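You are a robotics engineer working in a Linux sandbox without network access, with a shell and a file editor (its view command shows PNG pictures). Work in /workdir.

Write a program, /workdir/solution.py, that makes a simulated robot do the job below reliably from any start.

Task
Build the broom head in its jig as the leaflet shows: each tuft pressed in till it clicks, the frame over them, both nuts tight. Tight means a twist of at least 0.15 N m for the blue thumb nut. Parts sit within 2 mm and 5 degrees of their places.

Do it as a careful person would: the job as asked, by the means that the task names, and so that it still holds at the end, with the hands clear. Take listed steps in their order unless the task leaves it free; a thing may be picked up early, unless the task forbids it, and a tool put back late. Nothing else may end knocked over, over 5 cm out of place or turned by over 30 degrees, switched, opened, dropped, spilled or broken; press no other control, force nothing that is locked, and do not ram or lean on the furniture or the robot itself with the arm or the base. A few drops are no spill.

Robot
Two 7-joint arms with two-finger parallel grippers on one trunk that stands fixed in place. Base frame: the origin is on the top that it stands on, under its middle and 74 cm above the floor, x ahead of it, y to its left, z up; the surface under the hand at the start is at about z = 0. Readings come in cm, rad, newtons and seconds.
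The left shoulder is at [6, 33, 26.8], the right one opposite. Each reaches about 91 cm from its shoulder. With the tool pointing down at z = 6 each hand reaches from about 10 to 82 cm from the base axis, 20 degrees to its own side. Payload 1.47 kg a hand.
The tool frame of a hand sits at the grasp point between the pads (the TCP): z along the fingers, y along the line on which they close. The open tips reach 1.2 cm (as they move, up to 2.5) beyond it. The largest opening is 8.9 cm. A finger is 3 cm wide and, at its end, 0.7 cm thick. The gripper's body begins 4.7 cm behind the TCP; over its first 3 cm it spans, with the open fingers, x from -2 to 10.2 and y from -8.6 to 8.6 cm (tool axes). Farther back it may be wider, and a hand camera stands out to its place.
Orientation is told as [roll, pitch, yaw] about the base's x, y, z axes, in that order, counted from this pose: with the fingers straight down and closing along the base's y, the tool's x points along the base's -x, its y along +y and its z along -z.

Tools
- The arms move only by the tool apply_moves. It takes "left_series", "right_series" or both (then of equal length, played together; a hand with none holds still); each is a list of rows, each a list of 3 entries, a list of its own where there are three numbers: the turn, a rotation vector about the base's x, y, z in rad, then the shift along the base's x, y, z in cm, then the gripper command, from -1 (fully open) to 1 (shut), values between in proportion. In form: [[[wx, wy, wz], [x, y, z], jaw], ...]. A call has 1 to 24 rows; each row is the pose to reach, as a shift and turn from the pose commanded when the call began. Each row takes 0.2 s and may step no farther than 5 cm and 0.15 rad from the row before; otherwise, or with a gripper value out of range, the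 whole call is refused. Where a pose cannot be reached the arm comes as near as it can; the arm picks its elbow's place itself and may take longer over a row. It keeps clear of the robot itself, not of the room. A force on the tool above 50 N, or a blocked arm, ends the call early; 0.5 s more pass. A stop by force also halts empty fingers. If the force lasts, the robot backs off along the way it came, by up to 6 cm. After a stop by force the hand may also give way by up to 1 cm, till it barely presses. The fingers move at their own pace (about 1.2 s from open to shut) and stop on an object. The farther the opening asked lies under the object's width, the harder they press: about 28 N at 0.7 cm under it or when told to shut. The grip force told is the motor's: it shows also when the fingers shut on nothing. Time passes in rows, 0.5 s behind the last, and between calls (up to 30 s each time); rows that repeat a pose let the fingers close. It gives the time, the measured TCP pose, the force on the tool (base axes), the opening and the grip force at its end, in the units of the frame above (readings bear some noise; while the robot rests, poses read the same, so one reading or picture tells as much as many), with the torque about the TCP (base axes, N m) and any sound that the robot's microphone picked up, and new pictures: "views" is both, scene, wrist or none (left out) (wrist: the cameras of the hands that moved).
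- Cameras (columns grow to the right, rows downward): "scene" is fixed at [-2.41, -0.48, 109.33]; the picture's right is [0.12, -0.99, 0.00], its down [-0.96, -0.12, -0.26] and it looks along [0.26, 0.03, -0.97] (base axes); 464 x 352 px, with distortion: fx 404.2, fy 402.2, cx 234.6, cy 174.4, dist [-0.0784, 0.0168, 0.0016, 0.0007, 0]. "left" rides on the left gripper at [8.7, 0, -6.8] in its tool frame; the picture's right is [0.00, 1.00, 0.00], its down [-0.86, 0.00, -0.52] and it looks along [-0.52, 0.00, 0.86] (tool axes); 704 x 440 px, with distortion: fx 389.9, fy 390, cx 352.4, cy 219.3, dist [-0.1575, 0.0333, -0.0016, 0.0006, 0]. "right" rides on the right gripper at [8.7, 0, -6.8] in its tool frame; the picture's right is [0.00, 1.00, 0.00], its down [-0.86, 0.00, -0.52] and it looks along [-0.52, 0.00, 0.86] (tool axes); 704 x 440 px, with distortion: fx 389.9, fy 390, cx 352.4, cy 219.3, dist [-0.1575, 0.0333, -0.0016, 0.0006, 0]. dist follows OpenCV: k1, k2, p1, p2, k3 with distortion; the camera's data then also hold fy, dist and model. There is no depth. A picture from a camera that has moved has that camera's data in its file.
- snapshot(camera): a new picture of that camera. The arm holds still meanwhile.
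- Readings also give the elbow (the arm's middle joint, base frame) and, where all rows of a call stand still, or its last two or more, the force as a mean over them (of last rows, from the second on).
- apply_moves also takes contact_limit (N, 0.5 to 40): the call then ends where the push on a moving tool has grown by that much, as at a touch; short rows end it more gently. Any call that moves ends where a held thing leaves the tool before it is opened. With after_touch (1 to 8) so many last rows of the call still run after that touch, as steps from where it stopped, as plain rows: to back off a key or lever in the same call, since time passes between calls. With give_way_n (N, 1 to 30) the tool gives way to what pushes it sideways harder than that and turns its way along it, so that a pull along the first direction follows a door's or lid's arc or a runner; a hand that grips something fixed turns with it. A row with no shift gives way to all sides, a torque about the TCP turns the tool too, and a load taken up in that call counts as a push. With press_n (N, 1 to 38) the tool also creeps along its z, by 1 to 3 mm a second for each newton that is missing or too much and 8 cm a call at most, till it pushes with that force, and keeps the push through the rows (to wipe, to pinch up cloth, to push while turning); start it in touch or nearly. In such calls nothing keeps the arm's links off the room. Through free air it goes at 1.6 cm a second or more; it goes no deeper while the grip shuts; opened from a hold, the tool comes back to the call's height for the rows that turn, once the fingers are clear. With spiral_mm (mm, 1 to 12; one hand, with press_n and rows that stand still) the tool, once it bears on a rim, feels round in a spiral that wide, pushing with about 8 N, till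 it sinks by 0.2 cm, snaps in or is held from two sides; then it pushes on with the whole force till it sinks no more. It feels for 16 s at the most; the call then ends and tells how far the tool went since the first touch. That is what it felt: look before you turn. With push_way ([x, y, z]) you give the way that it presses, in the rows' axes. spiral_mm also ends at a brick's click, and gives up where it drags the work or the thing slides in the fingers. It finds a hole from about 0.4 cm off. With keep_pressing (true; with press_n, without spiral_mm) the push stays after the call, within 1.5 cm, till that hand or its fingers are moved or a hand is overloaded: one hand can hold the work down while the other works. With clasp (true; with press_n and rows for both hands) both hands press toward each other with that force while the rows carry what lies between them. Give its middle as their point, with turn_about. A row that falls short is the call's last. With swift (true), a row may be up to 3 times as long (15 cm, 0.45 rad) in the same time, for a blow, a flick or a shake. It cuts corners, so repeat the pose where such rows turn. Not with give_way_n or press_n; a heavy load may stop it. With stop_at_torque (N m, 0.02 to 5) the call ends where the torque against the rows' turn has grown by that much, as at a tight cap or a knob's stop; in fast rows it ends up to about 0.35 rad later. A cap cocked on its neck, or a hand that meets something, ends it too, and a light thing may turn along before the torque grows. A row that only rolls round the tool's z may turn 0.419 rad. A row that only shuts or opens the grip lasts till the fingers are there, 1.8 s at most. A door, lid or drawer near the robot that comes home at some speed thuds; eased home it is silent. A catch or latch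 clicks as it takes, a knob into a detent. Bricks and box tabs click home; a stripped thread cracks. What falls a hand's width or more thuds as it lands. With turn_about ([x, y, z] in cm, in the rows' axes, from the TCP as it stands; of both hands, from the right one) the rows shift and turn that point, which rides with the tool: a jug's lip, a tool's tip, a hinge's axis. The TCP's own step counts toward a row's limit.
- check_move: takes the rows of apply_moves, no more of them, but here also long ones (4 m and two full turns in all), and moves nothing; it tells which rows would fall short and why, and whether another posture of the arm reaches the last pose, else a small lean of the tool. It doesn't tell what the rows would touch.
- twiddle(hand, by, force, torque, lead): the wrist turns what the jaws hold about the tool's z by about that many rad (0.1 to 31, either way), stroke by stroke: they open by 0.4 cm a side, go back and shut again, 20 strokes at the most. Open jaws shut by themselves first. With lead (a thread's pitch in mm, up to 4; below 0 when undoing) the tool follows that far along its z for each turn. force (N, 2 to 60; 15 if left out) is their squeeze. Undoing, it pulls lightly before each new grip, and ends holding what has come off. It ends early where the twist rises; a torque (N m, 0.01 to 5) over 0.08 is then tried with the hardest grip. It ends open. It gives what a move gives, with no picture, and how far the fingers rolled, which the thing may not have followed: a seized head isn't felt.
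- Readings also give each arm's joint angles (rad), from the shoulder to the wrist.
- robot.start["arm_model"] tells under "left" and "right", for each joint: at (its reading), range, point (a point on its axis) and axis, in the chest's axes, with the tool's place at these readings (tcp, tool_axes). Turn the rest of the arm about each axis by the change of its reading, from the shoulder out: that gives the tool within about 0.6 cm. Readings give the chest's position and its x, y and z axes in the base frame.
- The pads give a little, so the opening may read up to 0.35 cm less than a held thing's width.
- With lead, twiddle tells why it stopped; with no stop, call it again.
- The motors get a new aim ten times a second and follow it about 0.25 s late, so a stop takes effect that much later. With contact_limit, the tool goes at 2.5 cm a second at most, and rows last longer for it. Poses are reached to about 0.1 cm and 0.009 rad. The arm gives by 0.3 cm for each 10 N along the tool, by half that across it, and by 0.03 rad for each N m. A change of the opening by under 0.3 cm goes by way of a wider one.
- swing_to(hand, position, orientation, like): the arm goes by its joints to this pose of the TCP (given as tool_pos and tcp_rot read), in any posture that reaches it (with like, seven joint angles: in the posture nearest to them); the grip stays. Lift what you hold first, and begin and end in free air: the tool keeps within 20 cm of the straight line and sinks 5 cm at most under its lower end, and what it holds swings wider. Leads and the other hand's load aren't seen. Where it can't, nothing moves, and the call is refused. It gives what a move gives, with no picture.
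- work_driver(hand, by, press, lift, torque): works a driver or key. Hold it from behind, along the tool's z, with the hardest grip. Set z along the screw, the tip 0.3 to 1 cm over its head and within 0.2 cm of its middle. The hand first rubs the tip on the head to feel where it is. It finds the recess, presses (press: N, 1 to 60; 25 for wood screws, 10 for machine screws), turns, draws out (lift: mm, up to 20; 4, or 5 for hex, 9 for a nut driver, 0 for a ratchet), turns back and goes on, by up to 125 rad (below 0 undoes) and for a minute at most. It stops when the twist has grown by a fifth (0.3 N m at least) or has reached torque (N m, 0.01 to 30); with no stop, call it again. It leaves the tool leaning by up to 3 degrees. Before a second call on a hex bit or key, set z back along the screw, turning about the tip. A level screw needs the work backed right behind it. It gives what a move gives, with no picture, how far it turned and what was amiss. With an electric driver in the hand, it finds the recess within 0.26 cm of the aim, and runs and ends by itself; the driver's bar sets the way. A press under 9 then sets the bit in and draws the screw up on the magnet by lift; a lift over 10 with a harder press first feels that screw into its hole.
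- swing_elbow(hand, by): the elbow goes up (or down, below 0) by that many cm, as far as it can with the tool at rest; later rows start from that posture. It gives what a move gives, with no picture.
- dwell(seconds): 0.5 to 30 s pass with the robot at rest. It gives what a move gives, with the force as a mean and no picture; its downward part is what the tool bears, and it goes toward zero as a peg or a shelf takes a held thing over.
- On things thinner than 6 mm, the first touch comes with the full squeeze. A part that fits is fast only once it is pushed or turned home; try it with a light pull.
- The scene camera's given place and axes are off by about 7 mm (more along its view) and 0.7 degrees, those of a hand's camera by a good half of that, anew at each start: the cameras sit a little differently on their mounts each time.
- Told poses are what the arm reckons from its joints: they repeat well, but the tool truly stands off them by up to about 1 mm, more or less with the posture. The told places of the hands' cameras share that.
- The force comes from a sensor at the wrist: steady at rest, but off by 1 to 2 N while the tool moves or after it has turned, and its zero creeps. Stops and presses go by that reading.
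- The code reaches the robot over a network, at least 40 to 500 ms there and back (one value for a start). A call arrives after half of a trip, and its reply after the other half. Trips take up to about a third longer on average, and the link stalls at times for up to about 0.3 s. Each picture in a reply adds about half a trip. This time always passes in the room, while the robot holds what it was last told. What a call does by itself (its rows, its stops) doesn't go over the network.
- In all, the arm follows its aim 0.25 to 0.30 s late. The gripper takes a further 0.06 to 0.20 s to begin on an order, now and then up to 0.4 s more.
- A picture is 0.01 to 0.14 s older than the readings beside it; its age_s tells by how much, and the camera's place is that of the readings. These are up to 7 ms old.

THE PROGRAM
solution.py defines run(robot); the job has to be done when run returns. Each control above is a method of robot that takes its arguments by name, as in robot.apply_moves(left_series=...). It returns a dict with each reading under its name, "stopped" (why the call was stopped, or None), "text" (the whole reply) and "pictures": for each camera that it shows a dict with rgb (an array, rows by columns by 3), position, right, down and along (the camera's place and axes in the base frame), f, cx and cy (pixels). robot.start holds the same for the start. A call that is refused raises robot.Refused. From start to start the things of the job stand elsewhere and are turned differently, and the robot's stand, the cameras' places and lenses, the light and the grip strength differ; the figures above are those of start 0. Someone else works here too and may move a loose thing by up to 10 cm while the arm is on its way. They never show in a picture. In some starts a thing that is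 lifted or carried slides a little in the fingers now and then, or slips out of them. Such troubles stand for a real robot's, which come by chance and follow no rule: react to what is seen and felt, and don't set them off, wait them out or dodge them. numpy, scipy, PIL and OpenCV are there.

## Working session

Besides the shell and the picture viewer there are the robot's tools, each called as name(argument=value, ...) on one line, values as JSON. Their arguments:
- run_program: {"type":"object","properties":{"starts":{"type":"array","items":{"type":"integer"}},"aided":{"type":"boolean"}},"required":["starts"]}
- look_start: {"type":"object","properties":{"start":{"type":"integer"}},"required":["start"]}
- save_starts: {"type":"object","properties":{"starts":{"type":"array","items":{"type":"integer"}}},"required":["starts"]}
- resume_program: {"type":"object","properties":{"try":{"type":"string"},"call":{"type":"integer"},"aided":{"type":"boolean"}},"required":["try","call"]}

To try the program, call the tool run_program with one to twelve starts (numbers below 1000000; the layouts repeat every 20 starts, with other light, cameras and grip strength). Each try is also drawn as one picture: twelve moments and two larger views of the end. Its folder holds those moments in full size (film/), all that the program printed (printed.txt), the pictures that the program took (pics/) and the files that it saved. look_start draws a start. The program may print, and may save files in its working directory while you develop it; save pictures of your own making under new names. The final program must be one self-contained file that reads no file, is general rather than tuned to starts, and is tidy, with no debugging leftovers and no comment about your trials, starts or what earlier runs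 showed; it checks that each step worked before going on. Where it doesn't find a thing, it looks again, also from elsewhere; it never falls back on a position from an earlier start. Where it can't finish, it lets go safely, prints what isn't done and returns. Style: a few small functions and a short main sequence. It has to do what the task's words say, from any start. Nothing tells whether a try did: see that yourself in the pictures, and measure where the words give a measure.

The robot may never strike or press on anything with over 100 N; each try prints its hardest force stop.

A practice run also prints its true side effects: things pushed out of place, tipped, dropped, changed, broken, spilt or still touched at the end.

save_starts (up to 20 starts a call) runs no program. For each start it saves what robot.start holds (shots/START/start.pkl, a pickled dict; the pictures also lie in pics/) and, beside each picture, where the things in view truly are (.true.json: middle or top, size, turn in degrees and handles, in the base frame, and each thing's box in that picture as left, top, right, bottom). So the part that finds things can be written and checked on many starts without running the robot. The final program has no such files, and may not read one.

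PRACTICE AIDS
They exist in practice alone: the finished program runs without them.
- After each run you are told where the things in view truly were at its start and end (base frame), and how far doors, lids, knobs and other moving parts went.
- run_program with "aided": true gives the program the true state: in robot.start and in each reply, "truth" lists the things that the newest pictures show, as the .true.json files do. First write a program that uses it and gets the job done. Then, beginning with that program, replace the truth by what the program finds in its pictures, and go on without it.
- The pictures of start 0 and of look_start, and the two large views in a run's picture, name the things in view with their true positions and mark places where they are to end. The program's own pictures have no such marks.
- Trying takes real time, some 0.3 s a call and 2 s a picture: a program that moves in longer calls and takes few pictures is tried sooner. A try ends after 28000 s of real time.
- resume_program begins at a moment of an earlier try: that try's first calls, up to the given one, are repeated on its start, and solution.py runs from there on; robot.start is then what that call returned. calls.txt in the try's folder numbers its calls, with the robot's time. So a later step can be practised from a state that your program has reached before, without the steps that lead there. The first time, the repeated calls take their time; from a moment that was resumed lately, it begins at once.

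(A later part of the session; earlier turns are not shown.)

run_program(starts=[20,23,24,25,26,29,30,31,32,33,34,37], aided=true)

```text
start 20: the program ran to its end; ended at 76 s after 46 calls; force stops 0; side effects: none; picture: runs/011_start20/film.png
truly, at the start (base frame, cm): white clamp frame middle [30.0, 5.0, 3.4], turned -90.0 degrees; black bristle tuft middle [35.4, 35.3, 5.2], turned 90.0 degrees; black bristle tuft middle [33.7, 48.2, 4.3], turned 87.0 degrees; black bristle tuft middle [47.2, 26.4, 5.2], turned -54.0 degrees; black bristle tuft middle [48.4, 31.8, 5.2], turned 124.0 degrees; yellow bristle tuft middle [52.8, -24.7, 4.3], turned 98.0 degrees; yellow bristle tuft middle [19.1, -28.9, 4.3], turned 97.0 degrees; yellow bristle tuft middle [33.7, -38.0, 4.3], turned -116.0 degrees; yellow bristle tuft middle [23.3, -22.0, 4.3], turned -117.0 degrees; blue thumb nut middle [43.6, 22.9, 1.2], turned -178.0 degrees; blue thumb nut middle [50.7, -17.7, 1.0], turned -61.0 degrees; red broom block middle [39.5, 5.0, 6.7], turned -90.0 degrees; broom jig middle [35.5, 5.0, 3.4], turned -90.0 degrees; yellow tuft board middle [37.5, -25.5, 1.0], turned -90.0 degrees; black tuft board middle [38.8, 34.3, 1.0], turned -91.0 degrees; broom head leaflet middle [62.3, 12.6, 13.3], turned -90.0 degrees
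truly, at the end (base frame, cm): white clamp frame middle [30.0, 5.0, 3.4], turned -90.0 degrees; black bristle tuft middle [35.4, 35.3, 5.2], turned 90.0 degrees; black bristle tuft middle [33.7, 48.2, 4.3], turned 87.0 degrees; black bristle tuft middle [47.2, 26.4, 5.2], turned -54.0 degrees; black bristle tuft middle [48.4, 31.8, 5.2], turned 124.0 degrees; yellow bristle tuft middle [52.8, -24.7, 4.3], turned 98.0 degrees; yellow bristle tuft middle [19.1, -28.9, 4.3], turned 97.0 degrees; yellow bristle tuft middle [33.7, -38.0, 4.3], turned -116.0 degrees; yellow bristle tuft middle [23.3, -22.0, 4.3], turned -117.0 degrees; blue thumb nut middle [43.6, 22.9, 1.2], turned -178.0 degrees; blue thumb nut middle [50.7, -17.7, 1.0], turned -61.0 degrees; orange t-shirt middle [41.1, 67.9, 3.5], its own corners (two of the hem, then the upper outer ends) [[38.3, 64.5, 0.6], [39.4, 70.3, 0.5], [37.9, 76.5, 0.5], [44.8, 63.1, 0.5]], the middle of its top edge [42.7, 73.5, 2.6], 20% lying open; blue washing tub middle [40.0, 68.0, 3.5], turned -90.0 degrees; dish cloth middle [11.6, 69.4, 0.0], its own corners [[-1.2, 82.4, 0.1], [-1.6, 57.5, 0.1], [23.6, 56.8, 0.1], [24.1, 81.7, 0.1]], 100% lying open; black tuft board middle [38.8, 34.3, 1.0], turned -91.0 degrees; yellow tuft board middle [37.5, -25.5, 1.0], turned -90.0 degrees
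[1.203, -0.651, -0.66, 2.096, -0.382, 1.588, -2.498] [38.89 24.99 35.66  0.   -0.    0.24]
[0.941, -0.333, -0.281, 2.117, -0.093, 1.347, -2.447] [ 37.59 -10.93  31.41   0.    -0.     0.61]
116.2140007019043

start 23: the program ran to its end; ended at 77 s after 45 calls; force stops 0; side effects: none; picture: runs/011_start23/film.png
truly, at the start (base frame, cm): white clamp frame middle [30.0, -5.0, 3.4], turned -90.0 degrees; black bristle tuft middle [50.6, 7.6, 4.3], turned -149.0 degrees; black bristle tuft middle [42.3, 36.3, 4.3], turned 147.0 degrees; black bristle tuft middle [22.3, 31.0, 4.3], turned 17.0 degrees; black bristle tuft middle [34.7, 39.5, 4.3], turned -177.0 degrees; yellow bristle tuft middle [51.3, -9.0, 4.3], turned -176.0 degrees; yellow bristle tuft middle [50.9, -27.1, 4.3], turned 9.0 degrees; yellow bristle tuft middle [52.9, -33.1, 1.2], turned 44.0 degrees; yellow bristle tuft middle [50.2, -48.8, 4.3], turned 0.0 degrees; blue thumb nut middle [29.8, 27.1, 1.9], turned 75.0 degrees; blue thumb nut middle [20.9, -7.6, 1.0], turned -94.0 degrees; red broom block middle [39.5, -5.0, 6.7], turned -90.0 degrees; broom jig middle [35.5, -5.0, 3.4], turned -90.0 degrees; black tuft board middle [37.7, 23.5, 1.0], turned -90.0 degrees; broom head leaflet middle [64.0, -5.0, 13.3], turned -90.0 degrees; yellow tuft board middle [37.5, -35.5, 1.0], turned -90.0 degrees
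truly, at the end (base frame, cm): white clamp frame middle [30.0, -5.0, 3.4], turned -90.0 degrees; black bristle tuft middle [50.6, 7.6, 4.3], turned -149.0 degrees; black bristle tuft middle [42.3, 36.3, 4.3], turned 147.0 degrees; black bristle tuft middle [22.3, 31.0, 4.3], turned 17.0 degrees; black bristle tuft middle [34.7, 39.5, 4.3], turned -177.0 degrees; yellow bristle tuft middle [51.3, -9.0, 4.3], turned -176.0 degrees; yellow bristle tuft middle [50.9, -27.1, 4.3], turned 9.0 degrees; yellow bristle tuft middle [52.9, -33.1, 1.2], turned 44.0 degrees; yellow bristle tuft middle [50.2, -48.8, 4.3], turned 0.0 degrees; blue thumb nut middle [29.8, 27.1, 1.9], turned 75.0 degrees; blue thumb nut middle [20.9, -7.6, 1.0], turned -94.0 degrees; orange t-shirt middle [41.1, 57.9, 3.5], its own corners (two of the hem, then the upper outer ends) [[38.3, 54.5, 0.6], [39.4, 60.3, 0.5], [37.9, 66.5, 0.5], [44.8, 53.1, 0.5]], the middle of its top edge [42.7, 63.5, 2.6], 20% lying open; blue washing tub middle [40.0, 58.0, 3.5], turned -90.0 degrees; dish cloth middle [11.6, 59.4, 0.0], its own corners [[-1.1, 72.4, 0.1], [-1.6, 47.5, 0.1], [23.7, 46.8, 0.1], [24.1, 71.7, 0.1]], 100% lying open; yellow tuft board middle [37.5, -35.5, 1.0], turned -90.0 degrees
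[0.902, -0.358, -0.253, 1.899, -0.087, 1.588, -2.478] [36.92 12.95 39.73 -0.   -0.    0.58]
[1.121, -0.454, -0.422, 1.936, -0.182, 1.623, -2.416] [ 36.13 -15.19  39.98   0.    -0.     0.53]
111.16332054138184

start 24: the program crashed; ended at 75 s after 39 calls; force stops 0; side effects: pressed on wallx- with the arm or base; picture: runs/011_start24/film.png
truly, at the start (base frame, cm): white clamp frame middle [25.0, 10.0, 3.4], turned -90.0 degrees; black bristle tuft middle [23.5, 35.3, 5.2], turned -47.0 degrees; black bristle tuft middle [32.3, 51.6, 4.3], turned 6.0 degrees; black bristle tuft middle [45.9, 44.8, 4.3], turned -54.0 degrees; black bristle tuft middle [31.9, 32.2, 5.2], turned -134.0 degrees; yellow bristle tuft middle [44.9, -34.9, 4.3], turned 114.0 degrees; yellow bristle tuft middle [37.5, -10.4, 4.3], turned -67.0 degrees; blue thumb nut middle [15.3, 23.9, 1.0], turned 114.0 degrees; blue thumb nut middle [46.1, -27.8, 1.0], turned 109.0 degrees; red broom block middle [34.5, 10.0, 6.7], turned -90.0 degrees; broom head leaflet middle [58.9, 18.0, 13.3], turned -89.0 degrees; broom jig middle [30.5, 10.0, 3.4], turned -90.0 degrees; black tuft board middle [32.5, 40.5, 1.0], turned -90.0 degrees; yellow tuft board middle [32.5, -20.5, 1.0], turned -90.0 degrees
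truly, at the end (base frame, cm): white clamp frame middle [25.0, 10.0, 3.4], turned -90.0 degrees; black bristle tuft middle [23.5, 35.3, 5.2], turned -47.0 degrees; black bristle tuft middle [32.3, 51.6, 4.3], turned 6.0 degrees; black bristle tuft middle [45.9, 44.8, 4.3], turned -54.0 degrees; black bristle tuft middle [31.9, 32.2, 5.2], turned -134.0 degrees; yellow bristle tuft middle [44.9, -34.9, 4.3], turned 114.0 degrees; yellow bristle tuft middle [8.6, -18.6, 4.3], turned 85.0 degrees; yellow bristle tuft middle [37.5, -10.4, 4.3], turned -67.0 degrees; blue thumb nut middle [15.3, 23.9, 1.0], turned 114.0 degrees; blue thumb nut middle [46.1, -27.8, 1.0], turned 109.0 degrees; yellow tuft board middle [32.5, -20.5, 1.0], turned -90.0 degrees; black tuft board middle [32.5, 40.5, 1.0], turned -90.0 degrees; orange t-shirt middle [36.1, 72.9, 3.5], its own corners (two of the hem, then the upper outer ends) [[33.3, 69.5, 0.6], [34.4, 75.3, 0.5], [32.9, 81.5, 0.5], [39.8, 68.1, 0.5]], the middle of its top edge [37.7, 78.5, 2.6], 20% lying open; blue washing tub middle [35.0, 73.0, 3.5], turned -90.0 degrees; dish cloth middle [6.6, 74.4, 0.0], its own corners [[-6.2, 87.4, 0.1], [-6.6, 62.5, 0.1], [18.6, 61.8, 0.1], [19.1, 86.7, 0.1]], 100% lying open
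[1.264, -0.613, -0.77, 2.269, -0.424, 1.36, -2.456] [40.3  22.8  27.98  0.   -0.    0.29]
[0.972, -0.333, -0.298, 1.995, -0.098, 1.468, -2.443] [ 37.55 -11.17  35.53  -0.    -0.     0.61]
Traceback (most recent call last):
  File "solution.py", line 194, in run
    park(a)
    ~~~~^^^
  File "solution.py", line 182, in park
    def park(a): a.travel(tool_at(24,55 if a.side>0 else max(-52,B[1]-56),30,a.side*2.2))
                 ~~~~~~~~^^^^^^^^^^^^^^^^^^^^^^^^^^^^^^^^^^^^^^^^^^^^^^^^^^^^^^^^^^^^^^^^
  File "solution.py", line 158, in travel
    raise Trouble(f"the {self.name} hand did not get there. {self.stopped}")
<run_path>.Trouble: the right hand did not get there. stopped in row 8 (right hand): the arm was blocked; the commanded pose is now the measured one

start 25: the program ran to its end; ended at 75 s after 45 calls; force stops 0; side effects: none; picture: runs/011_start25/film.png
truly, at the start (base frame, cm): white clamp frame middle [30.0, -5.0, 3.4], turned -90.0 degrees; black bristle tuft middle [51.4, 16.8, 4.3], turned -175.0 degrees; black bristle tuft middle [34.8, 25.4, 5.2], turned -49.0 degrees; black bristle tuft middle [15.1, 16.9, 4.3], turned 171.0 degrees; black bristle tuft middle [24.9, 18.3, 4.3], turned -62.0 degrees; yellow bristle tuft middle [51.0, -19.3, 4.3], turned -15.0 degrees; yellow bristle tuft middle [40.5, -24.7, 5.2], turned -99.0 degrees; yellow bristle tuft middle [19.9, -11.5, 4.3], turned 41.0 degrees; blue thumb nut middle [27.6, 31.0, 1.9], turned 106.0 degrees; blue thumb nut middle [32.8, -27.5, 1.9], turned 155.0 degrees; yellow tuft board middle [37.6, -32.5, 1.0], turned -88.0 degrees; red broom block middle [39.5, -5.0, 6.7], turned -90.0 degrees; broom jig middle [35.5, -5.0, 3.4], turned -90.0 degrees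; black tuft board middle [37.7, 26.9, 1.0], turned -92.0 degrees; broom head leaflet middle [64.6, -5.5, 13.3], turned -90.0 degrees
truly, at the end (base frame, cm): white clamp frame middle [30.0, -5.0, 3.4], turned -90.0 degrees; black bristle tuft middle [51.4, 16.8, 4.3], turned -175.0 degrees; black bristle tuft middle [34.8, 25.4, 5.2], turned -49.0 degrees; black bristle tuft middle [15.1, 16.9, 4.3], turned 171.0 degrees; black bristle tuft middle [24.9, 18.3, 4.3], turned -62.0 degrees; yellow bristle tuft middle [51.0, -19.3, 4.3], turned -15.0 degrees; yellow bristle tuft middle [40.5, -24.7, 5.2], turned -99.0 degrees; yellow bristle tuft middle [22.0, -44.6, 1.2], turned 32.0 degrees; yellow bristle tuft middle [19.9, -11.5, 4.3], turned 41.0 degrees; blue thumb nut middle [27.6, 31.0, 1.9], turned 106.0 degrees; blue thumb nut middle [32.8, -27.5, 1.9], turned 155.0 degrees; orange t-shirt middle [41.1, 57.9, 3.5], its own corners (two of the hem, then the upper outer ends) [[38.3, 54.5, 0.6], [39.4, 60.3, 0.5], [37.9, 66.5, 0.5], [44.8, 53.1, 0.5]], the middle of its top edge [42.7, 63.5, 2.6], 20% lying open; blue washing tub middle [40.0, 58.0, 3.5], turned -90.0 degrees; dish cloth middle [11.6, 59.4, 0.0], its own corners [[-1.2, 72.4, 0.1], [-1.6, 47.5, 0.1], [23.7, 46.8, 0.1], [24.1, 71.7, 0.1]], 100% lying open; yellow tuft board middle [37.6, -32.5, 1.0], turned -88.0 degrees; black tuft board middle [37.7, 26.9, 1.0], turned -92.0 degrees
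[0.653, -0.246, -0.007, 1.881, -0.002, 1.506, -2.494] [38.16  8.83 37.37  0.   -0.    0.65]
[1.276, -0.782, -0.721, 2.206, -0.483, 1.574, -2.426] [ 38.08 -26.34  32.77   0.    -0.     0.2 ]
113.31386733055115

start 26: the program ran to its end; ended at 90 s after 46 calls; force stops 0; side effects: none; picture: runs/011_start26/film.png
truly, at the start (base frame, cm): white clamp frame middle [25.0, 10.0, 3.4], turned -90.0 degrees; black bristle tuft middle [42.4, 30.1, 4.3], turned -112.0 degrees; black bristle tuft middle [38.0, 53.4, 4.3], turned 67.0 degrees; black bristle tuft middle [24.0, 48.5, 5.2], turned -3.0 degrees; black bristle tuft middle [18.3, 34.1, 4.3], turned -130.0 degrees; yellow bristle tuft middle [17.9, -20.9, 4.3], turned -20.0 degrees; yellow bristle tuft middle [23.2, -10.5, 4.3], turned 61.0 degrees; yellow bristle tuft middle [47.3, -17.4, 4.3], turned 151.0 degrees; yellow bristle tuft middle [48.2, -29.9, 4.3], turned 134.0 degrees; blue thumb nut middle [35.0, 31.0, 1.5], turned -14.0 degrees; blue thumb nut middle [29.3, -34.5, 1.0], turned 5.0 degrees; red broom block middle [34.5, 10.0, 6.7], turned -90.0 degrees; broom head leaflet middle [58.0, 15.0, 13.3], turned -91.0 degrees; broom jig middle [30.5, 10.0, 3.4], turned -90.0 degrees; black tuft board middle [32.5, 40.5, 1.0], turned -90.0 degrees; yellow tuft board middle [32.5, -20.5, 1.0], turned -90.0 degrees
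truly, at the end (base frame, cm): white clamp frame middle [25.0, 10.0, 3.4], turned -90.0 degrees; black bristle tuft middle [42.4, 30.1, 4.3], turned -112.0 degrees; black bristle tuft middle [38.0, 53.4, 4.3], turned 67.0 degrees; black bristle tuft middle [24.0, 48.5, 5.2], turned -3.0 degrees; black bristle tuft middle [18.3, 34.1, 4.3], turned -130.0 degrees; yellow bristle tuft middle [17.9, -20.9, 4.3], turned -20.0 degrees; yellow bristle tuft middle [23.2, -10.5, 4.3], turned 61.0 degrees; yellow bristle tuft middle [47.3, -17.4, 4.3], turned 151.0 degrees; yellow bristle tuft middle [48.2, -29.9, 4.3], turned 134.0 degrees; blue thumb nut middle [35.0, 31.0, 1.5], turned -14.0 degrees; blue thumb nut middle [29.3, -34.5, 1.0], turned 5.0 degrees; black tuft board middle [32.5, 40.5, 1.0], turned -90.0 degrees; orange t-shirt middle [36.1, 72.9, 3.5], its own corners (two of the hem, then the upper outer ends) [[33.3, 69.5, 0.6], [34.4, 75.3, 0.5], [32.9, 81.5, 0.5], [39.8, 68.1, 0.5]], the middle of its top edge [37.7, 78.5, 2.6], 20% lying open; blue washing tub middle [35.0, 73.0, 3.5], turned -90.0 degrees; dish cloth middle [6.6, 74.4, 0.0], its own corners [[-6.2, 87.4, 0.1], [-6.6, 62.5, 0.1], [18.6, 61.8, 0.1], [19.1, 86.7, 0.1]], 100% lying open; yellow tuft board middle [32.5, -20.5, 1.0], turned -90.0 degrees
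[1.419, -0.791, -0.81, 2.203, -0.543, 1.552, -2.346] [39.23 24.54 31.27  0.   -0.    0.25]
[0.709, -0.38, 0.063, 1.92, 0.023, 1.602, -2.377] [31.05 -7.68 40.11  0.   -0.    0.79]
122.66193509101868

start 29: the program ran to its end; ended at 89 s after 45 calls; force stops 0; side effects: none; picture: runs/011_start29/film.png
truly, at the start (base frame, cm): white clamp frame middle [25.0, 0.0, 3.4], turned -90.0 degrees; black bristle tuft middle [34.3, 32.3, 5.2], turned 175.0 degrees; black bristle tuft middle [17.4, 27.7, 4.3], turned 75.0 degrees; black bristle tuft middle [19.2, 21.1, 4.3], turned -51.0 degrees; black bristle tuft middle [37.2, 40.4, 4.3], turned 153.0 degrees; yellow bristle tuft middle [45.9, -43.4, 4.3], turned 128.0 degrees; yellow bristle tuft middle [22.1, -36.1, 5.2], turned -157.0 degrees; yellow bristle tuft middle [49.8, -26.5, 1.6], turned -87.0 degrees; blue thumb nut middle [46.9, 44.1, 1.0], turned 57.0 degrees; blue thumb nut middle [33.1, -42.4, 1.0], turned 83.0 degrees; red broom block middle [34.5, 0.0, 6.7], turned -90.0 degrees; broom head leaflet middle [58.0, 2.9, 13.3], turned -91.0 degrees; broom jig middle [30.5, 0.0, 3.4], turned -90.0 degrees; yellow tuft board middle [32.5, -30.5, 1.0], turned -90.0 degrees; black tuft board middle [32.5, 30.5, 1.0], turned -90.0 degrees
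truly, at the end (base frame, cm): white clamp frame middle [25.0, 0.0, 3.4], turned -90.0 degrees; black bristle tuft middle [34.3, 32.3, 5.2], turned 175.0 degrees; black bristle tuft middle [17.4, 27.7, 4.3], turned 75.0 degrees; black bristle tuft middle [19.2, 21.1, 4.3], turned -51.0 degrees; black bristle tuft middle [37.2, 40.4, 4.3], turned 153.0 degrees; yellow bristle tuft middle [45.9, -43.4, 4.3], turned 128.0 degrees; yellow bristle tuft middle [22.1, -36.1, 5.2], turned -157.0 degrees; yellow bristle tuft middle [49.8, -26.5, 1.6], turned -87.0 degrees; blue thumb nut middle [46.9, 44.1, 1.0], turned 57.0 degrees; blue thumb nut middle [33.1, -42.4, 1.0], turned 83.0 degrees; orange t-shirt middle [36.1, 62.9, 3.5], its own corners (two of the hem, then the upper outer ends) [[33.3, 59.5, 0.6], [34.4, 65.3, 0.5], [32.9, 71.5, 0.5], [39.8, 58.1, 0.5]], the middle of its top edge [37.7, 68.5, 2.6], 20% lying open; blue washing tub middle [35.0, 63.0, 3.5], turned -90.0 degrees; dish cloth middle [6.6, 64.4, 0.0], its own corners [[-6.2, 77.4, 0.1], [-6.6, 52.5, 0.1], [18.6, 51.8, 0.1], [19.1, 76.7, 0.1]], 100% lying open; yellow tuft board middle [32.5, -30.5, 1.0], turned -90.0 degrees; black tuft board middle [32.5, 30.5, 1.0], turned -90.0 degrees
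[0.862, -0.302, -0.202, 1.963, -0.061, 1.475, -2.466] [37.74 10.45 36.03  0.   -0.    0.62]
[1.091, -0.618, -0.429, 2.143, -0.243, 1.573, -2.409] [ 34.23 -18.99  36.33   0.     0.     0.46]
131.1805191040039

start 30: the program ran to its end; ended at 76 s after 45 calls; force stops 0; side effects: none; picture: runs/011_start30/film.png
truly, at the start (base frame, cm): white clamp frame middle [30.0, -5.0, 3.4], turned -90.0 degrees; black bristle tuft middle [34.9, 14.7, 4.3], turned -174.0 degrees; black bristle tuft middle [23.9, 37.8, 4.3], turned 179.0 degrees; black bristle tuft middle [45.7, 17.6, 5.2], turned -39.0 degrees; black bristle tuft middle [31.9, 38.0, 4.3], turned 39.0 degrees; yellow bristle tuft middle [34.7, -32.1, 5.2], turned -60.0 degrees; yellow bristle tuft middle [32.8, -25.1, 4.3], turned 66.0 degrees; yellow bristle tuft middle [46.8, -43.6, 5.2], turned 162.0 degrees; yellow bristle tuft middle [51.8, -38.3, 4.3], turned -106.0 degrees; blue thumb nut middle [47.4, 35.1, 1.5], turned -16.0 degrees; blue thumb nut middle [24.6, -33.2, 1.0], turned 156.0 degrees; red broom block middle [39.5, -5.0, 6.7], turned -90.0 degrees; broom jig middle [35.5, -5.0, 3.4], turned -90.0 degrees; black tuft board middle [37.5, 25.5, 1.0], turned -90.0 degrees; broom head leaflet middle [64.0, -9.8, 13.3], turned -86.0 degrees; yellow tuft board middle [39.3, -36.0, 1.0], turned -88.0 degrees
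truly, at the end (base frame, cm): white clamp frame middle [30.0, -5.0, 3.4], turned -90.0 degrees; black bristle tuft middle [34.9, 14.7, 4.3], turned -174.0 degrees; black bristle tuft middle [23.9, 37.8, 4.3], turned 179.0 degrees; black bristle tuft middle [45.7, 17.6, 5.2], turned -39.0 degrees; black bristle tuft middle [31.9, 38.0, 4.3], turned 39.0 degrees; yellow bristle tuft middle [34.7, -32.1, 5.2], turned -60.0 degrees; yellow bristle tuft middle [32.8, -25.1, 4.3], turned 66.0 degrees; yellow bristle tuft middle [46.8, -43.6, 5.2], turned 162.0 degrees; yellow bristle tuft middle [51.8, -38.3, 4.3], turned -106.0 degrees; blue thumb nut middle [47.4, 35.1, 1.5], turned -16.0 degrees; blue thumb nut middle [24.6, -33.2, 1.0], turned 156.0 degrees; orange t-shirt middle [41.1, 57.9, 3.5], its own corners (two of the hem, then the upper outer ends) [[38.3, 54.5, 0.6], [39.4, 60.3, 0.5], [37.9, 66.5, 0.5], [44.8, 53.1, 0.5]], the middle of its top edge [42.7, 63.5, 2.6], 20% lying open; blue washing tub middle [40.0, 58.0, 3.5], turned -90.0 degrees; dish cloth middle [11.6, 59.4, 0.0], its own corners [[-1.1, 72.4, 0.1], [-1.6, 47.5, 0.1], [23.7, 46.8, 0.1], [24.1, 71.7, 0.1]], 100% lying open; yellow tuft board middle [39.3, -36.0, 1.0], turned -88.0 degrees; black tuft board middle [37.5, 25.5, 1.0], turned -90.0 degrees
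[0.852, -0.283, -0.188, 2.08, -0.054, 1.34, -2.459] [37.99  9.46 31.39  0.   -0.    0.63]
[1.087, -0.595, -0.422, 2.11, -0.232, 1.583, -2.414] [ 34.51 -18.6   37.08   0.    -0.     0.47]
109.63025689125061

start 31: the program crashed; ended at 82 s after 39 calls; force stops 0; side effects: none; picture: runs/011_start31/film.png
truly, at the start (base frame, cm): white clamp frame middle [30.0, 15.0, 3.4], turned -90.0 degrees; black bristle tuft middle [21.9, 58.1, 1.2], turned -35.0 degrees; black bristle tuft middle [50.7, 32.9, 4.3], turned 8.0 degrees; black bristle tuft middle [32.0, 58.4, 4.3], turned -25.0 degrees; black bristle tuft middle [44.2, 35.8, 4.3], turned 66.0 degrees; yellow bristle tuft middle [52.1, -10.1, 4.3], turned 19.0 degrees; yellow bristle tuft middle [19.5, -5.6, 4.3], turned 109.0 degrees; yellow bristle tuft middle [24.0, -12.8, 4.3], turned -108.0 degrees; yellow bristle tuft middle [36.3, -30.1, 4.3], turned -31.0 degrees; blue thumb nut middle [22.1, 37.6, 1.0], turned -56.0 degrees; blue thumb nut middle [34.4, -14.9, 1.9], turned 154.0 degrees; red broom block middle [39.5, 15.0, 6.7], turned -90.0 degrees; yellow tuft board middle [37.5, -15.5, 1.0], turned -90.0 degrees; broom jig middle [35.5, 15.0, 3.4], turned -90.0 degrees; broom head leaflet middle [64.0, 15.8, 13.3], turned -91.0 degrees; black tuft board middle [37.5, 45.5, 1.0], turned -90.0 degrees
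truly, at the end (base frame, cm): white clamp frame middle [30.0, 15.0, 3.4], turned -90.0 degrees; black bristle tuft middle [21.9, 58.1, 1.2], turned -35.0 degrees; black bristle tuft middle [50.7, 32.9, 4.3], turned 8.0 degrees; black bristle tuft middle [32.0, 58.4, 4.3], turned -25.0 degrees; black bristle tuft middle [44.2, 35.8, 4.3], turned 66.0 degrees; yellow bristle tuft middle [52.1, -10.1, 4.3], turned 19.0 degrees; yellow bristle tuft middle [19.5, -5.6, 4.3], turned 109.0 degrees; yellow bristle tuft middle [24.0, -12.8, 4.3], turned -108.0 degrees; yellow bristle tuft middle [36.3, -30.1, 4.3], turned -31.0 degrees; blue thumb nut middle [22.1, 37.6, 1.0], turned -56.0 degrees; blue thumb nut middle [34.4, -14.9, 1.9], turned 154.0 degrees; yellow tuft board middle [37.5, -15.5, 1.0], turned -90.0 degrees; black tuft board middle [37.5, 45.5, 1.0], turned -90.0 degrees; orange t-shirt middle [41.1, 77.9, 3.5], its own corners (two of the hem, then the upper outer ends) [[38.3, 74.5, 0.6], [39.4, 80.3, 0.5], [37.9, 86.5, 0.5], [44.8, 73.1, 0.5]], the middle of its top edge [42.6, 83.5, 2.6], 20% lying open; blue washing tub middle [40.0, 78.0, 3.5], turned -90.0 degrees; dish cloth middle [11.6, 79.4, 0.0], its own corners [[-1.2, 92.4, 0.1], [-1.6, 67.5, 0.1], [23.6, 66.8, 0.1], [24.1, 91.7, 0.1]], 100% lying open
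[0.824, -0.546, -0.442, 2.178, -0.225, 1.468, -2.677] [38.77 25.25 33.62  0.   -0.    0.23]
[0.775, -0.241, -0.103, 2.039, -0.024, 1.344, -2.461] [38.36 -8.   31.66  0.   -0.    0.66]
Traceback (most recent call last):
  File "solution.py", line 194, in run
    park(a)
    ~~~~^^^
  File "solution.py", line 182, in park
    def park(a): a.travel(tool_at(24,55 if a.side>0 else max(-52,B[1]-56),30,a.side*2.2))
                 ~~~~~~~~^^^^^^^^^^^^^^^^^^^^^^^^^^^^^^^^^^^^^^^^^^^^^^^^^^^^^^^^^^^^^^^^
  File "solution.py", line 158, in travel
    raise Trouble(f"the {self.name} hand did not get there. {self.stopped}")
<run_path>.Trouble: the right hand did not get there. stopped in row 4 (right hand): the arm was blocked (forearm on something outside); the commanded pose is now the measured one

start 32: the program ran to its end; ended at 76 s after 45 calls; force stops 0; side effects: none; picture: runs/011_start32/film.png
truly, at the start (base frame, cm): white clamp frame middle [30.0, 5.0, 3.4], turned -90.0 degrees; black bristle tuft middle [27.4, 42.0, 5.2], turned 159.0 degrees; black bristle tuft middle [44.3, 43.3, 5.2], turned -120.0 degrees; black bristle tuft middle [31.6, 25.5, 4.3], turned 118.0 degrees; black bristle tuft middle [52.9, 31.2, 4.3], turned 114.0 degrees; yellow bristle tuft middle [49.4, 5.7, 4.3], turned -173.0 degrees; yellow bristle tuft middle [48.1, -22.4, 5.2], turned 130.0 degrees; yellow bristle tuft middle [29.0, -33.5, 5.2], turned 131.0 degrees; yellow bristle tuft middle [37.8, -40.4, 4.3], turned -115.0 degrees; blue thumb nut middle [42.5, 24.2, 1.2], turned -167.0 degrees; blue thumb nut middle [23.6, -21.5, 1.0], turned -169.0 degrees; red broom block middle [39.5, 5.0, 6.7], turned -90.0 degrees; broom jig middle [35.5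, 5.0, 3.4], turned -90.0 degrees; yellow tuft board middle [38.9, -25.9, 1.0], turned -93.0 degrees; black tuft board middle [37.5, 35.5, 1.0], turned -90.0 degrees; broom head leaflet middle [63.5, 6.1, 13.3], turned -86.0 degrees
truly, at the end (base frame, cm): white clamp frame middle [30.0, 5.0, 3.4], turned -90.0 degrees; black bristle tuft middle [27.4, 42.0, 5.2], turned 159.0 degrees; black bristle tuft middle [44.3, 43.3, 5.2], turned -120.0 degrees; black bristle tuft middle [31.6, 25.5, 4.3], turned 118.0 degrees; black bristle tuft middle [52.9, 31.2, 4.3], turned 114.0 degrees; yellow bristle tuft middle [49.4, 5.7, 4.3], turned -173.0 degrees; yellow bristle tuft middle [48.1, -22.4, 5.2], turned 130.0 degrees; yellow bristle tuft middle [29.0, -33.5, 5.2], turned 131.0 degrees; yellow bristle tuft middle [37.8, -40.4, 4.3], turned -115.0 degrees; blue thumb nut middle [42.5, 24.2, 1.2], turned -167.0 degrees; blue thumb nut middle [23.6, -21.5, 1.0], turned -169.0 degrees; orange t-shirt middle [41.1, 67.9, 3.5], its own corners (two of the hem, then the upper outer ends) [[38.3, 64.5, 0.6], [39.4, 70.3, 0.5], [37.9, 76.5, 0.5], [44.8, 63.1, 0.5]], the middle of its top edge [42.7, 73.5, 2.6], 20% lying open; blue washing tub middle [40.0, 68.0, 3.5], turned -90.0 degrees; dish cloth middle [11.6, 69.4, 0.0], its own corners [[-1.1, 82.4, 0.1], [-1.6, 57.5, 0.1], [23.7, 56.8, 0.1], [24.1, 81.7, 0.1]], 100% lying open; black tuft board middle [37.5, 35.5, 1.0], turned -90.0 degrees; yellow tuft board middle [38.9, -25.9, 1.0], turned -93.0 degrees
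[1.075, -0.527, -0.417, 2.14, -0.206, 1.494, -2.417] [35.53 16.42 34.72  0.   -0.    0.51]
[1.105, -0.524, -0.428, 2.066, -0.208, 1.56, -2.41] [ 35.47 -16.52  37.1    0.     0.     0.51]
106.9985761642456

start 33: the program ran to its end; ended at 83 s after 45 calls; force stops 0; side effects: none; picture: runs/011_start33/film.png
truly, at the start (base frame, cm): white clamp frame middle [25.0, -10.0, 3.4], turned -90.0 degrees; black bristle tuft middle [47.5, 17.1, 1.2], turned 160.0 degrees; black bristle tuft middle [33.6, 34.1, 2.7], turned 139.0 degrees; black bristle tuft middle [40.7, 29.2, 5.2], turned 123.0 degrees; black bristle tuft middle [32.2, 13.7, 5.2], turned -2.0 degrees; yellow bristle tuft middle [17.5, -43.1, 4.3], turned -125.0 degrees; yellow bristle tuft middle [24.8, -35.0, 5.2], turned -180.0 degrees; yellow bristle tuft middle [44.1, -15.6, 4.3], turned 145.0 degrees; yellow bristle tuft middle [44.0, -22.4, 4.3], turned -9.0 degrees; blue thumb nut middle [41.5, 10.0, 1.2], turned -162.0 degrees; blue thumb nut middle [35.1, -36.9, 1.9], turned 78.0 degrees; red broom block middle [34.5, -10.0, 6.7], turned -90.0 degrees; broom jig middle [30.5, -10.0, 3.4], turned -90.0 degrees; black tuft board middle [32.4, 21.7, 1.0], turned -95.0 degrees; yellow tuft board middle [33.8, -39.5, 1.0], turned -91.0 degrees; broom head leaflet middle [58.9, -10.1, 13.3], turned -87.0 degrees
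truly, at the end (base frame, cm): white clamp frame middle [25.0, -10.0, 3.4], turned -90.0 degrees; black bristle tuft middle [47.5, 17.1, 1.2], turned 160.0 degrees; black bristle tuft middle [33.6, 34.1, 2.7], turned 139.0 degrees; black bristle tuft middle [40.7, 29.2, 5.2], turned 123.0 degrees; black bristle tuft middle [32.2, 13.7, 5.2], turned -2.0 degrees; yellow bristle tuft middle [17.5, -43.1, 4.3], turned -125.0 degrees; yellow bristle tuft middle [24.8, -35.0, 5.2], turned -180.0 degrees; yellow bristle tuft middle [44.1, -15.6, 4.3], turned 145.0 degrees; yellow bristle tuft middle [44.0, -22.4, 4.3], turned -9.0 degrees; blue thumb nut middle [41.5, 10.0, 1.2], turned -162.0 degrees; blue thumb nut middle [35.1, -36.9, 1.9], turned 78.0 degrees; orange t-shirt middle [36.1, 52.9, 3.5], its own corners (two of the hem, then the upper outer ends) [[33.3, 49.6, 0.6], [34.4, 55.4, 0.5], [32.9, 61.6, 0.5], [39.8, 48.1, 0.5]], the middle of its top edge [37.7, 58.6, 2.6], 20% lying open; blue washing tub middle [35.0, 53.0, 3.5], turned -90.0 degrees; yellow tuft board middle [33.8, -39.5, 1.0], turned -91.0 degrees; dish cloth middle [6.6, 54.4, 0.0], its own corners [[-6.2, 67.4, 0.1], [-6.6, 42.5, 0.1], [18.7, 41.8, 0.1], [19.1, 66.7, 0.1]], 100% lying open
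[0.691, -0.316, 0.108, 1.892, 0.033, 1.566, -2.347] [31.59  5.17 39.12  0.    0.    0.83]
[1.086, -0.78, -0.407, 2.114, -0.286, 1.756, -2.409] [ 30.94 -24.04  40.02   0.    -0.     0.34]
116.98484802246094

start 34: the program crashed; ended at 115 s after 42 calls; force stops 0; side effects: pressed on wallx- with the arm or base; picture: runs/011_start34/film.png
truly, at the start (base frame, cm): white clamp frame middle [24.9, 14.9, 3.4], turned -89.0 degrees; black bristle tuft middle [29.8, 33.0, 2.5], turned 158.0 degrees; black bristle tuft middle [29.8, 58.0, 4.3], turned 70.0 degrees; black bristle tuft middle [17.1, 36.5, 4.3], turned -42.0 degrees; black bristle tuft middle [27.0, 53.5, 5.2], turned -93.0 degrees; yellow bristle tuft middle [12.1, -13.5, 4.3], turned -119.0 degrees; yellow bristle tuft middle [10.6, -4.1, 4.3], turned 67.0 degrees; yellow bristle tuft middle [20.7, -11.5, 4.3], turned -174.0 degrees; yellow bristle tuft middle [10.9, 14.8, 4.3], turned 124.0 degrees; blue thumb nut middle [42.8, 46.3, 1.9], turned 176.0 degrees; blue thumb nut middle [41.5, -29.7, 1.0], turned -14.0 degrees; red broom block middle [34.5, 15.0, 6.7], turned -90.0 degrees; dish cloth middle [6.6, 79.4, 0.0], its own corners [[-6.1, 92.4, 0.1], [-6.6, 67.5, 0.1], [18.7, 66.8, 0.1], [19.1, 91.7, 0.1]], 100% lying open; broom jig middle [30.5, 15.0, 3.4], turned -90.0 degrees; yellow tuft board middle [34.9, -14.2, 1.0], turned -89.0 degrees; broom head leaflet middle [58.3, 23.1, 13.3], turned -88.0 degrees
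truly, at the end (base frame, cm): white clamp frame middle [24.9, 14.9, 3.4], turned -89.0 degrees; black bristle tuft middle [29.8, 33.0, 2.5], turned 158.0 degrees; black bristle tuft middle [29.8, 58.0, 4.3], turned 70.0 degrees; black bristle tuft middle [17.1, 36.5, 4.3], turned -42.0 degrees; black bristle tuft middle [27.0, 53.5, 5.2], turned -93.0 degrees; yellow bristle tuft middle [12.1, -13.5, 4.3], turned -119.0 degrees; yellow bristle tuft middle [10.6, -4.1, 4.3], turned 67.0 degrees; yellow bristle tuft middle [20.7, -11.5, 4.3], turned -174.0 degrees; yellow bristle tuft middle [10.9, 14.8, 4.3], turned 124.0 degrees; blue thumb nut middle [42.8, 46.3, 1.9], turned 176.0 degrees; blue thumb nut middle [41.5, -29.7, 1.0], turned -14.0 degrees; black tuft board middle [32.5, 45.5, 1.0], turned -90.0 degrees; yellow tuft board middle [34.9, -14.2, 1.0], turned -89.0 degrees; orange t-shirt middle [36.1, 77.9, 3.5], its own corners (two of the hem, then the upper outer ends) [[33.3, 74.5, 0.6], [34.4, 80.3, 0.5], [32.9, 86.5, 0.5], [39.8, 73.1, 0.5]], the middle of its top edge [37.7, 83.5, 2.6], 20% lying open; blue washing tub middle [35.0, 78.0, 3.5], turned -90.0 degrees; red broom block middle [34.5, 15.0, 6.7], turned -90.0 degrees
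[-1.517, -0.26, -0.03, 1.946, -0.007, 1.456, 1.599] [ 6.8  73.06 35.54  0.   -0.    4.73]
[0.904, -0.049, 0.073, 1.679, 0.003, 1.511, -2.162] [31.63  5.25 37.36  0.   -0.    0.98]
Traceback (most recent call last):
  File "solution.py", line 194, in run
    park(a)
    ~~~~^^^
  File "solution.py", line 182, in park
    def park(a): a.travel(tool_at(24,55 if a.side>0 else max(-52,B[1]-56),30,a.side*2.2))
                 ~~~~~~~~^^^^^^^^^^^^^^^^^^^^^^^^^^^^^^^^^^^^^^^^^^^^^^^^^^^^^^^^^^^^^^^^
  File "solution.py", line 158, in travel
    raise Trouble(f"the {self.name} hand did not get there. {self.stopped}")
<run_path>.Trouble: the right hand did not get there. stopped in row 4 (right hand): the arm was blocked (upper arm on something outside); the commanded pose is now the measured one

start 37: the program crashed; ended at 74 s after 39 calls; force stops 0; side effects: none; picture: runs/011_start37/film.png
truly, at the start (base frame, cm): white clamp frame middle [30.0, 15.0, 3.4], turned -90.0 degrees; black bristle tuft middle [23.5, 34.0, 1.6], turned -28.0 degrees; black bristle tuft middle [23.0, 54.7, 4.3], turned -19.0 degrees; black bristle tuft middle [51.1, 58.9, 4.3], turned 84.0 degrees; black bristle tuft middle [49.0, 23.4, 4.3], turned -79.0 degrees; yellow bristle tuft middle [21.6, -11.8, 4.3], turned -100.0 degrees; yellow bristle tuft middle [35.6, -28.8, 4.3], turned 41.0 degrees; yellow bristle tuft middle [50.2, -1.5, 4.3], turned 14.0 degrees; yellow bristle tuft middle [49.7, -26.2, 4.3], turned 28.0 degrees; blue thumb nut middle [37.0, 58.4, 1.0], turned -11.0 degrees; blue thumb nut middle [41.5, -30.2, 1.0], turned -111.0 degrees; red broom block middle [39.5, 15.0, 6.7], turned -90.0 degrees; broom jig middle [35.5, 15.0, 3.4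], turned -90.0 degrees; yellow tuft board middle [37.5, -15.5, 1.0], turned -90.0 degrees; broom head leaflet middle [63.9, 11.8, 13.3], turned -88.0 degrees; black tuft board middle [38.7, 44.1, 1.0], turned -97.0 degrees
truly, at the end (base frame, cm): white clamp frame middle [30.0, 15.0, 3.4], turned -90.0 degrees; black bristle tuft middle [23.5, 34.0, 1.6], turned -28.0 degrees; black bristle tuft middle [23.0, 54.7, 4.3], turned -19.0 degrees; black bristle tuft middle [51.1, 58.9, 4.3], turned 84.0 degrees; black bristle tuft middle [49.0, 23.4, 4.3], turned -79.0 degrees; yellow bristle tuft middle [21.6, -11.8, 4.3], turned -100.0 degrees; yellow bristle tuft middle [35.6, -28.8, 4.3], turned 41.0 degrees; yellow bristle tuft middle [50.2, -1.5, 4.3], turned 14.0 degrees; yellow bristle tuft middle [49.7, -26.2, 4.3], turned 28.0 degrees; blue thumb nut middle [37.0, 58.4, 1.0], turned -11.0 degrees; blue thumb nut middle [41.5, -30.2, 1.0], turned -111.0 degrees; yellow tuft board middle [37.5, -15.5, 1.0], turned -90.0 degrees; black tuft board middle [38.7, 44.1, 1.0], turned -97.0 degrees; orange t-shirt middle [41.1, 77.9, 3.5], its own corners (two of the hem, then the upper outer ends) [[38.3, 74.5, 0.6], [39.4, 80.3, 0.5], [37.9, 86.5, 0.5], [44.8, 73.1, 0.5]], the middle of its top edge [42.6, 83.5, 2.6], 20% lying open; blue washing tub middle [40.0, 78.0, 3.5], turned -90.0 degrees; dish cloth middle [11.6, 79.4, 0.0], its own corners [[-1.2, 92.4, 0.1], [-1.6, 67.5, 0.1], [23.6, 66.8, 0.1], [24.1, 91.7, 0.1]], 100% lying open
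[1.063, -0.682, -0.421, 2.192, -0.258, 1.585, -2.414] [33.25 20.71 35.9  -0.    0.    0.43]
[0.833, -0.283, -0.173, 1.913, -0.049, 1.508, -2.471] [ 37.84 -10.    37.28   0.    -0.     0.63]
Traceback (most recent call last):
  File "solution.py", line 194, in run
    park(a)
    ~~~~^^^
  File "solution.py", line 182, in park
    def park(a): a.travel(tool_at(24,55 if a.side>0 else max(-52,B[1]-56),30,a.side*2.2))
                 ~~~~~~~~^^^^^^^^^^^^^^^^^^^^^^^^^^^^^^^^^^^^^^^^^^^^^^^^^^^^^^^^^^^^^^^^
  File "solution.py", line 158, in travel
    raise Trouble(f"the {self.name} hand did not get there. {self.stopped}")
<run_path>.Trouble: the right hand did not get there. stopped in row 4 (right hand): the arm was blocked (forearm on something outside); the commanded pose is now the measured one
```

```bash
cd /workdir; cut -c1-700 runs/011_start20/reach.txt
```

```text
[ 17.5 -30.3   8. ] {'stopped': None, 'text': "right hand would fall short: row 12, 13, 14, 15, 16, 17, 18 (row 12: the arm would meet the robot's body; short by 1.3 cm and 0.07 rad; no clear posture reaches the last pose from here)", 'right hand would fall short': "row 12, 13, 14, 15, 16, 17, 18 (row 12: the arm would meet the robot's body; short by 1.3 cm and 0.07 rad; no clear posture reaches the last pose from here)", 'truth': [{'name': 'white clamp frame', 'centre': [30.0, 5.0, 3.4], 'size': [31.2, 4.6, 1.2], 'yaw': -90.0, 'tilt': 0, 'foot_top_z': [2.8, 4.0]}, {'name': 'black bristle tuft', 'centre': [35.4, 35.3, 5.2], 'size': [2.4, 3.8, 8.6], 'yaw': 90.0, 'tilt': 0, 'foot_top_z': [0.9,
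[ 20. -33.   8.] {'stopped': None, 'text': "right hand would fall short: row 13, 14, 15, 16 (row 13: the arm would meet the robot's body; short by 2.1 cm and 0.0 rad; no clear posture reaches the last pose from here; it does with the tool turned by [-0.035, 0.524, 0.0] rad about the base axes)", 'right hand would fall short': "row 13, 14, 15, 16 (row 13: the arm would meet the robot's body; short by 2.1 cm and 0.0 rad; no clear posture reaches the last pose from here; it does with the tool turned by [-0.035, 0.524, 0.0] rad about the base axes)", 'truth': [{'name': 'white clamp frame', 'centre': [30.0, 5.0, 3.4], 'size': [31.2, 4.6, 1.2], 'yaw': -90.0, 'tilt': 0, 'foot_top_z': [2.8, 4.0]}, {
[ 23. -33.   3.] {'stopped': None, 'text': 'right hand would fall short: row 17 (row 17: joint 2, 4 at its end (1 is at the shoulder); short by 1.0 cm and 0.017 rad; another posture of the arm reaches the last pose)', 'right hand would fall short': 'row 17 (row 17: joint 2, 4 at its end (1 is at the shoulder); short by 1.0 cm and 0.017 rad; another posture of the arm reaches the last pose)', 'truth': [{'name': 'white clamp frame', 'centre': [30.0, 5.0, 3.4], 'size': [31.2, 4.6, 1.2], 'yaw': -90.0, 'tilt': 0, 'foot_top_z': [2.8, 4.0]}, {'name': 'black bristle tuft', 'centre': [35.4, 35.3, 5.2], 'size': [2.4, 3.8, 8.6], 'yaw': 90.0, 'tilt': 0, 'foot_top_z': [0.9, 9.5]}, {'name': 'black bristle
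[10.  0.  8.] {'stopped': None, 'text': 'every row is in reach', 'every row is in reach': '', 'truth': [{'name': 'white clamp frame', 'centre': [30.0, 5.0, 3.4], 'size': [31.2, 4.6, 1.2], 'yaw': -90.0, 'tilt': 0, 'foot_top_z': [2.8, 4.0]}, {'name': 'black bristle tuft', 'centre': [35.4, 35.3, 5.2], 'size': [2.4, 3.8, 8.6], 'yaw': 90.0, 'tilt': 0, 'foot_top_z': [0.9, 9.5]}, {'name': 'black bristle tuft', 'centre': [33.7, 48.2, 4.3], 'size': [2.4, 3.8, 8.6], 'yaw': 87.0, 'tilt': 0, 'foot_top_z': [0.0, 8.6]}, {'name': 'black bristle tuft', 'centre': [47.2, 26.4, 5.2], 'size': [2.4, 3.8, 8.6], 'yaw': -54.0, 'tilt': 0, 'foot_top_z': [0.9, 9.5]}, {'name': 'black bristle tuft', 'centre': [48.4, 31.
[  8.6 -18.6   8. ] {'stopped': None, 'text': 'right hand would fall short: row 24 (row 24: joint 2, 4 at its end (1 is at the shoulder); short by 1.2 cm and 0.0 rad; another posture of the arm reaches the last pose)', 'right hand would fall short': 'row 24 (row 24: joint 2, 4 at its end (1 is at the shoulder); short by 1.2 cm and 0.0 rad; another posture of the arm reaches the last pose)', 'truth': [{'name': 'white clamp frame', 'centre': [30.0, 5.0, 3.4], 'size': [31.2, 4.6, 1.2], 'yaw': -90.0, 'tilt': 0, 'foot_top_z': [2.8, 4.0]}, {'name': 'black bristle tuft', 'centre': [35.4, 35.3, 5.2], 'size': [2.4, 3.8, 8.6], 'yaw': 90.0, 'tilt': 0, 'foot_top_z': [0.9, 9.5]}, {'name': 'black bristle 
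[17. 36.  8.] {'stopped': None, 'text': 'right hand would fall short: row 20, 21, 22, 23, 24 (row 20: the arm would meet the other arm; short by 4.5 cm and 0.052 rad; no clear posture reaches the last pose from here)', 'right hand would fall short': 'row 20, 21, 22, 23, 24 (row 20: the arm would meet the other arm; short by 4.5 cm and 0.052 rad; no clear posture reaches the last pose from here)', 'truth': [{'name': 'white clamp frame', 'centre': [30.0, 5.0, 3.4], 'size': [31.2, 4.6, 1.2], 'yaw': -90.0, 'tilt': 0, 'foot_top_z': [2.8, 4.0]}, {'name': 'black bristle tuft', 'centre': [35.4, 35.3, 5.2], 'size': [2.4, 3.8, 8.6], 'yaw': 90.0, 'tilt': 0, 'foot_top_z': [0.9, 9.5]}, {'name': 'black br
[50. 40.  8.] {'stopped': None, 'text': 'right hand would fall short: row 17, 18, 19, 20, 21, 22, 23, 24 (row 17: the arm is stretched; short by 3.2 cm and 0.017 rad; no clear posture reaches the last pose from here)', 'right hand would fall short': 'row 17, 18, 19, 20, 21, 22, 23, 24 (row 17: the arm is stretched; short by 3.2 cm and 0.017 rad; no clear posture reaches the last pose from here)', 'truth': [{'name': 'white clamp frame', 'centre': [30.0, 5.0, 3.4], 'size': [31.2, 4.6, 1.2], 'yaw': -90.0, 'tilt': 0, 'foot_top_z': [2.8, 4.0]}, {'name': 'black bristle tuft', 'centre': [35.4, 35.3, 5.2], 'size': [2.4, 3.8, 8.6], 'yaw': 90.0, 'tilt': 0, 'foot_top_z': [0.9, 9.5]}, {'name': 'black br
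```

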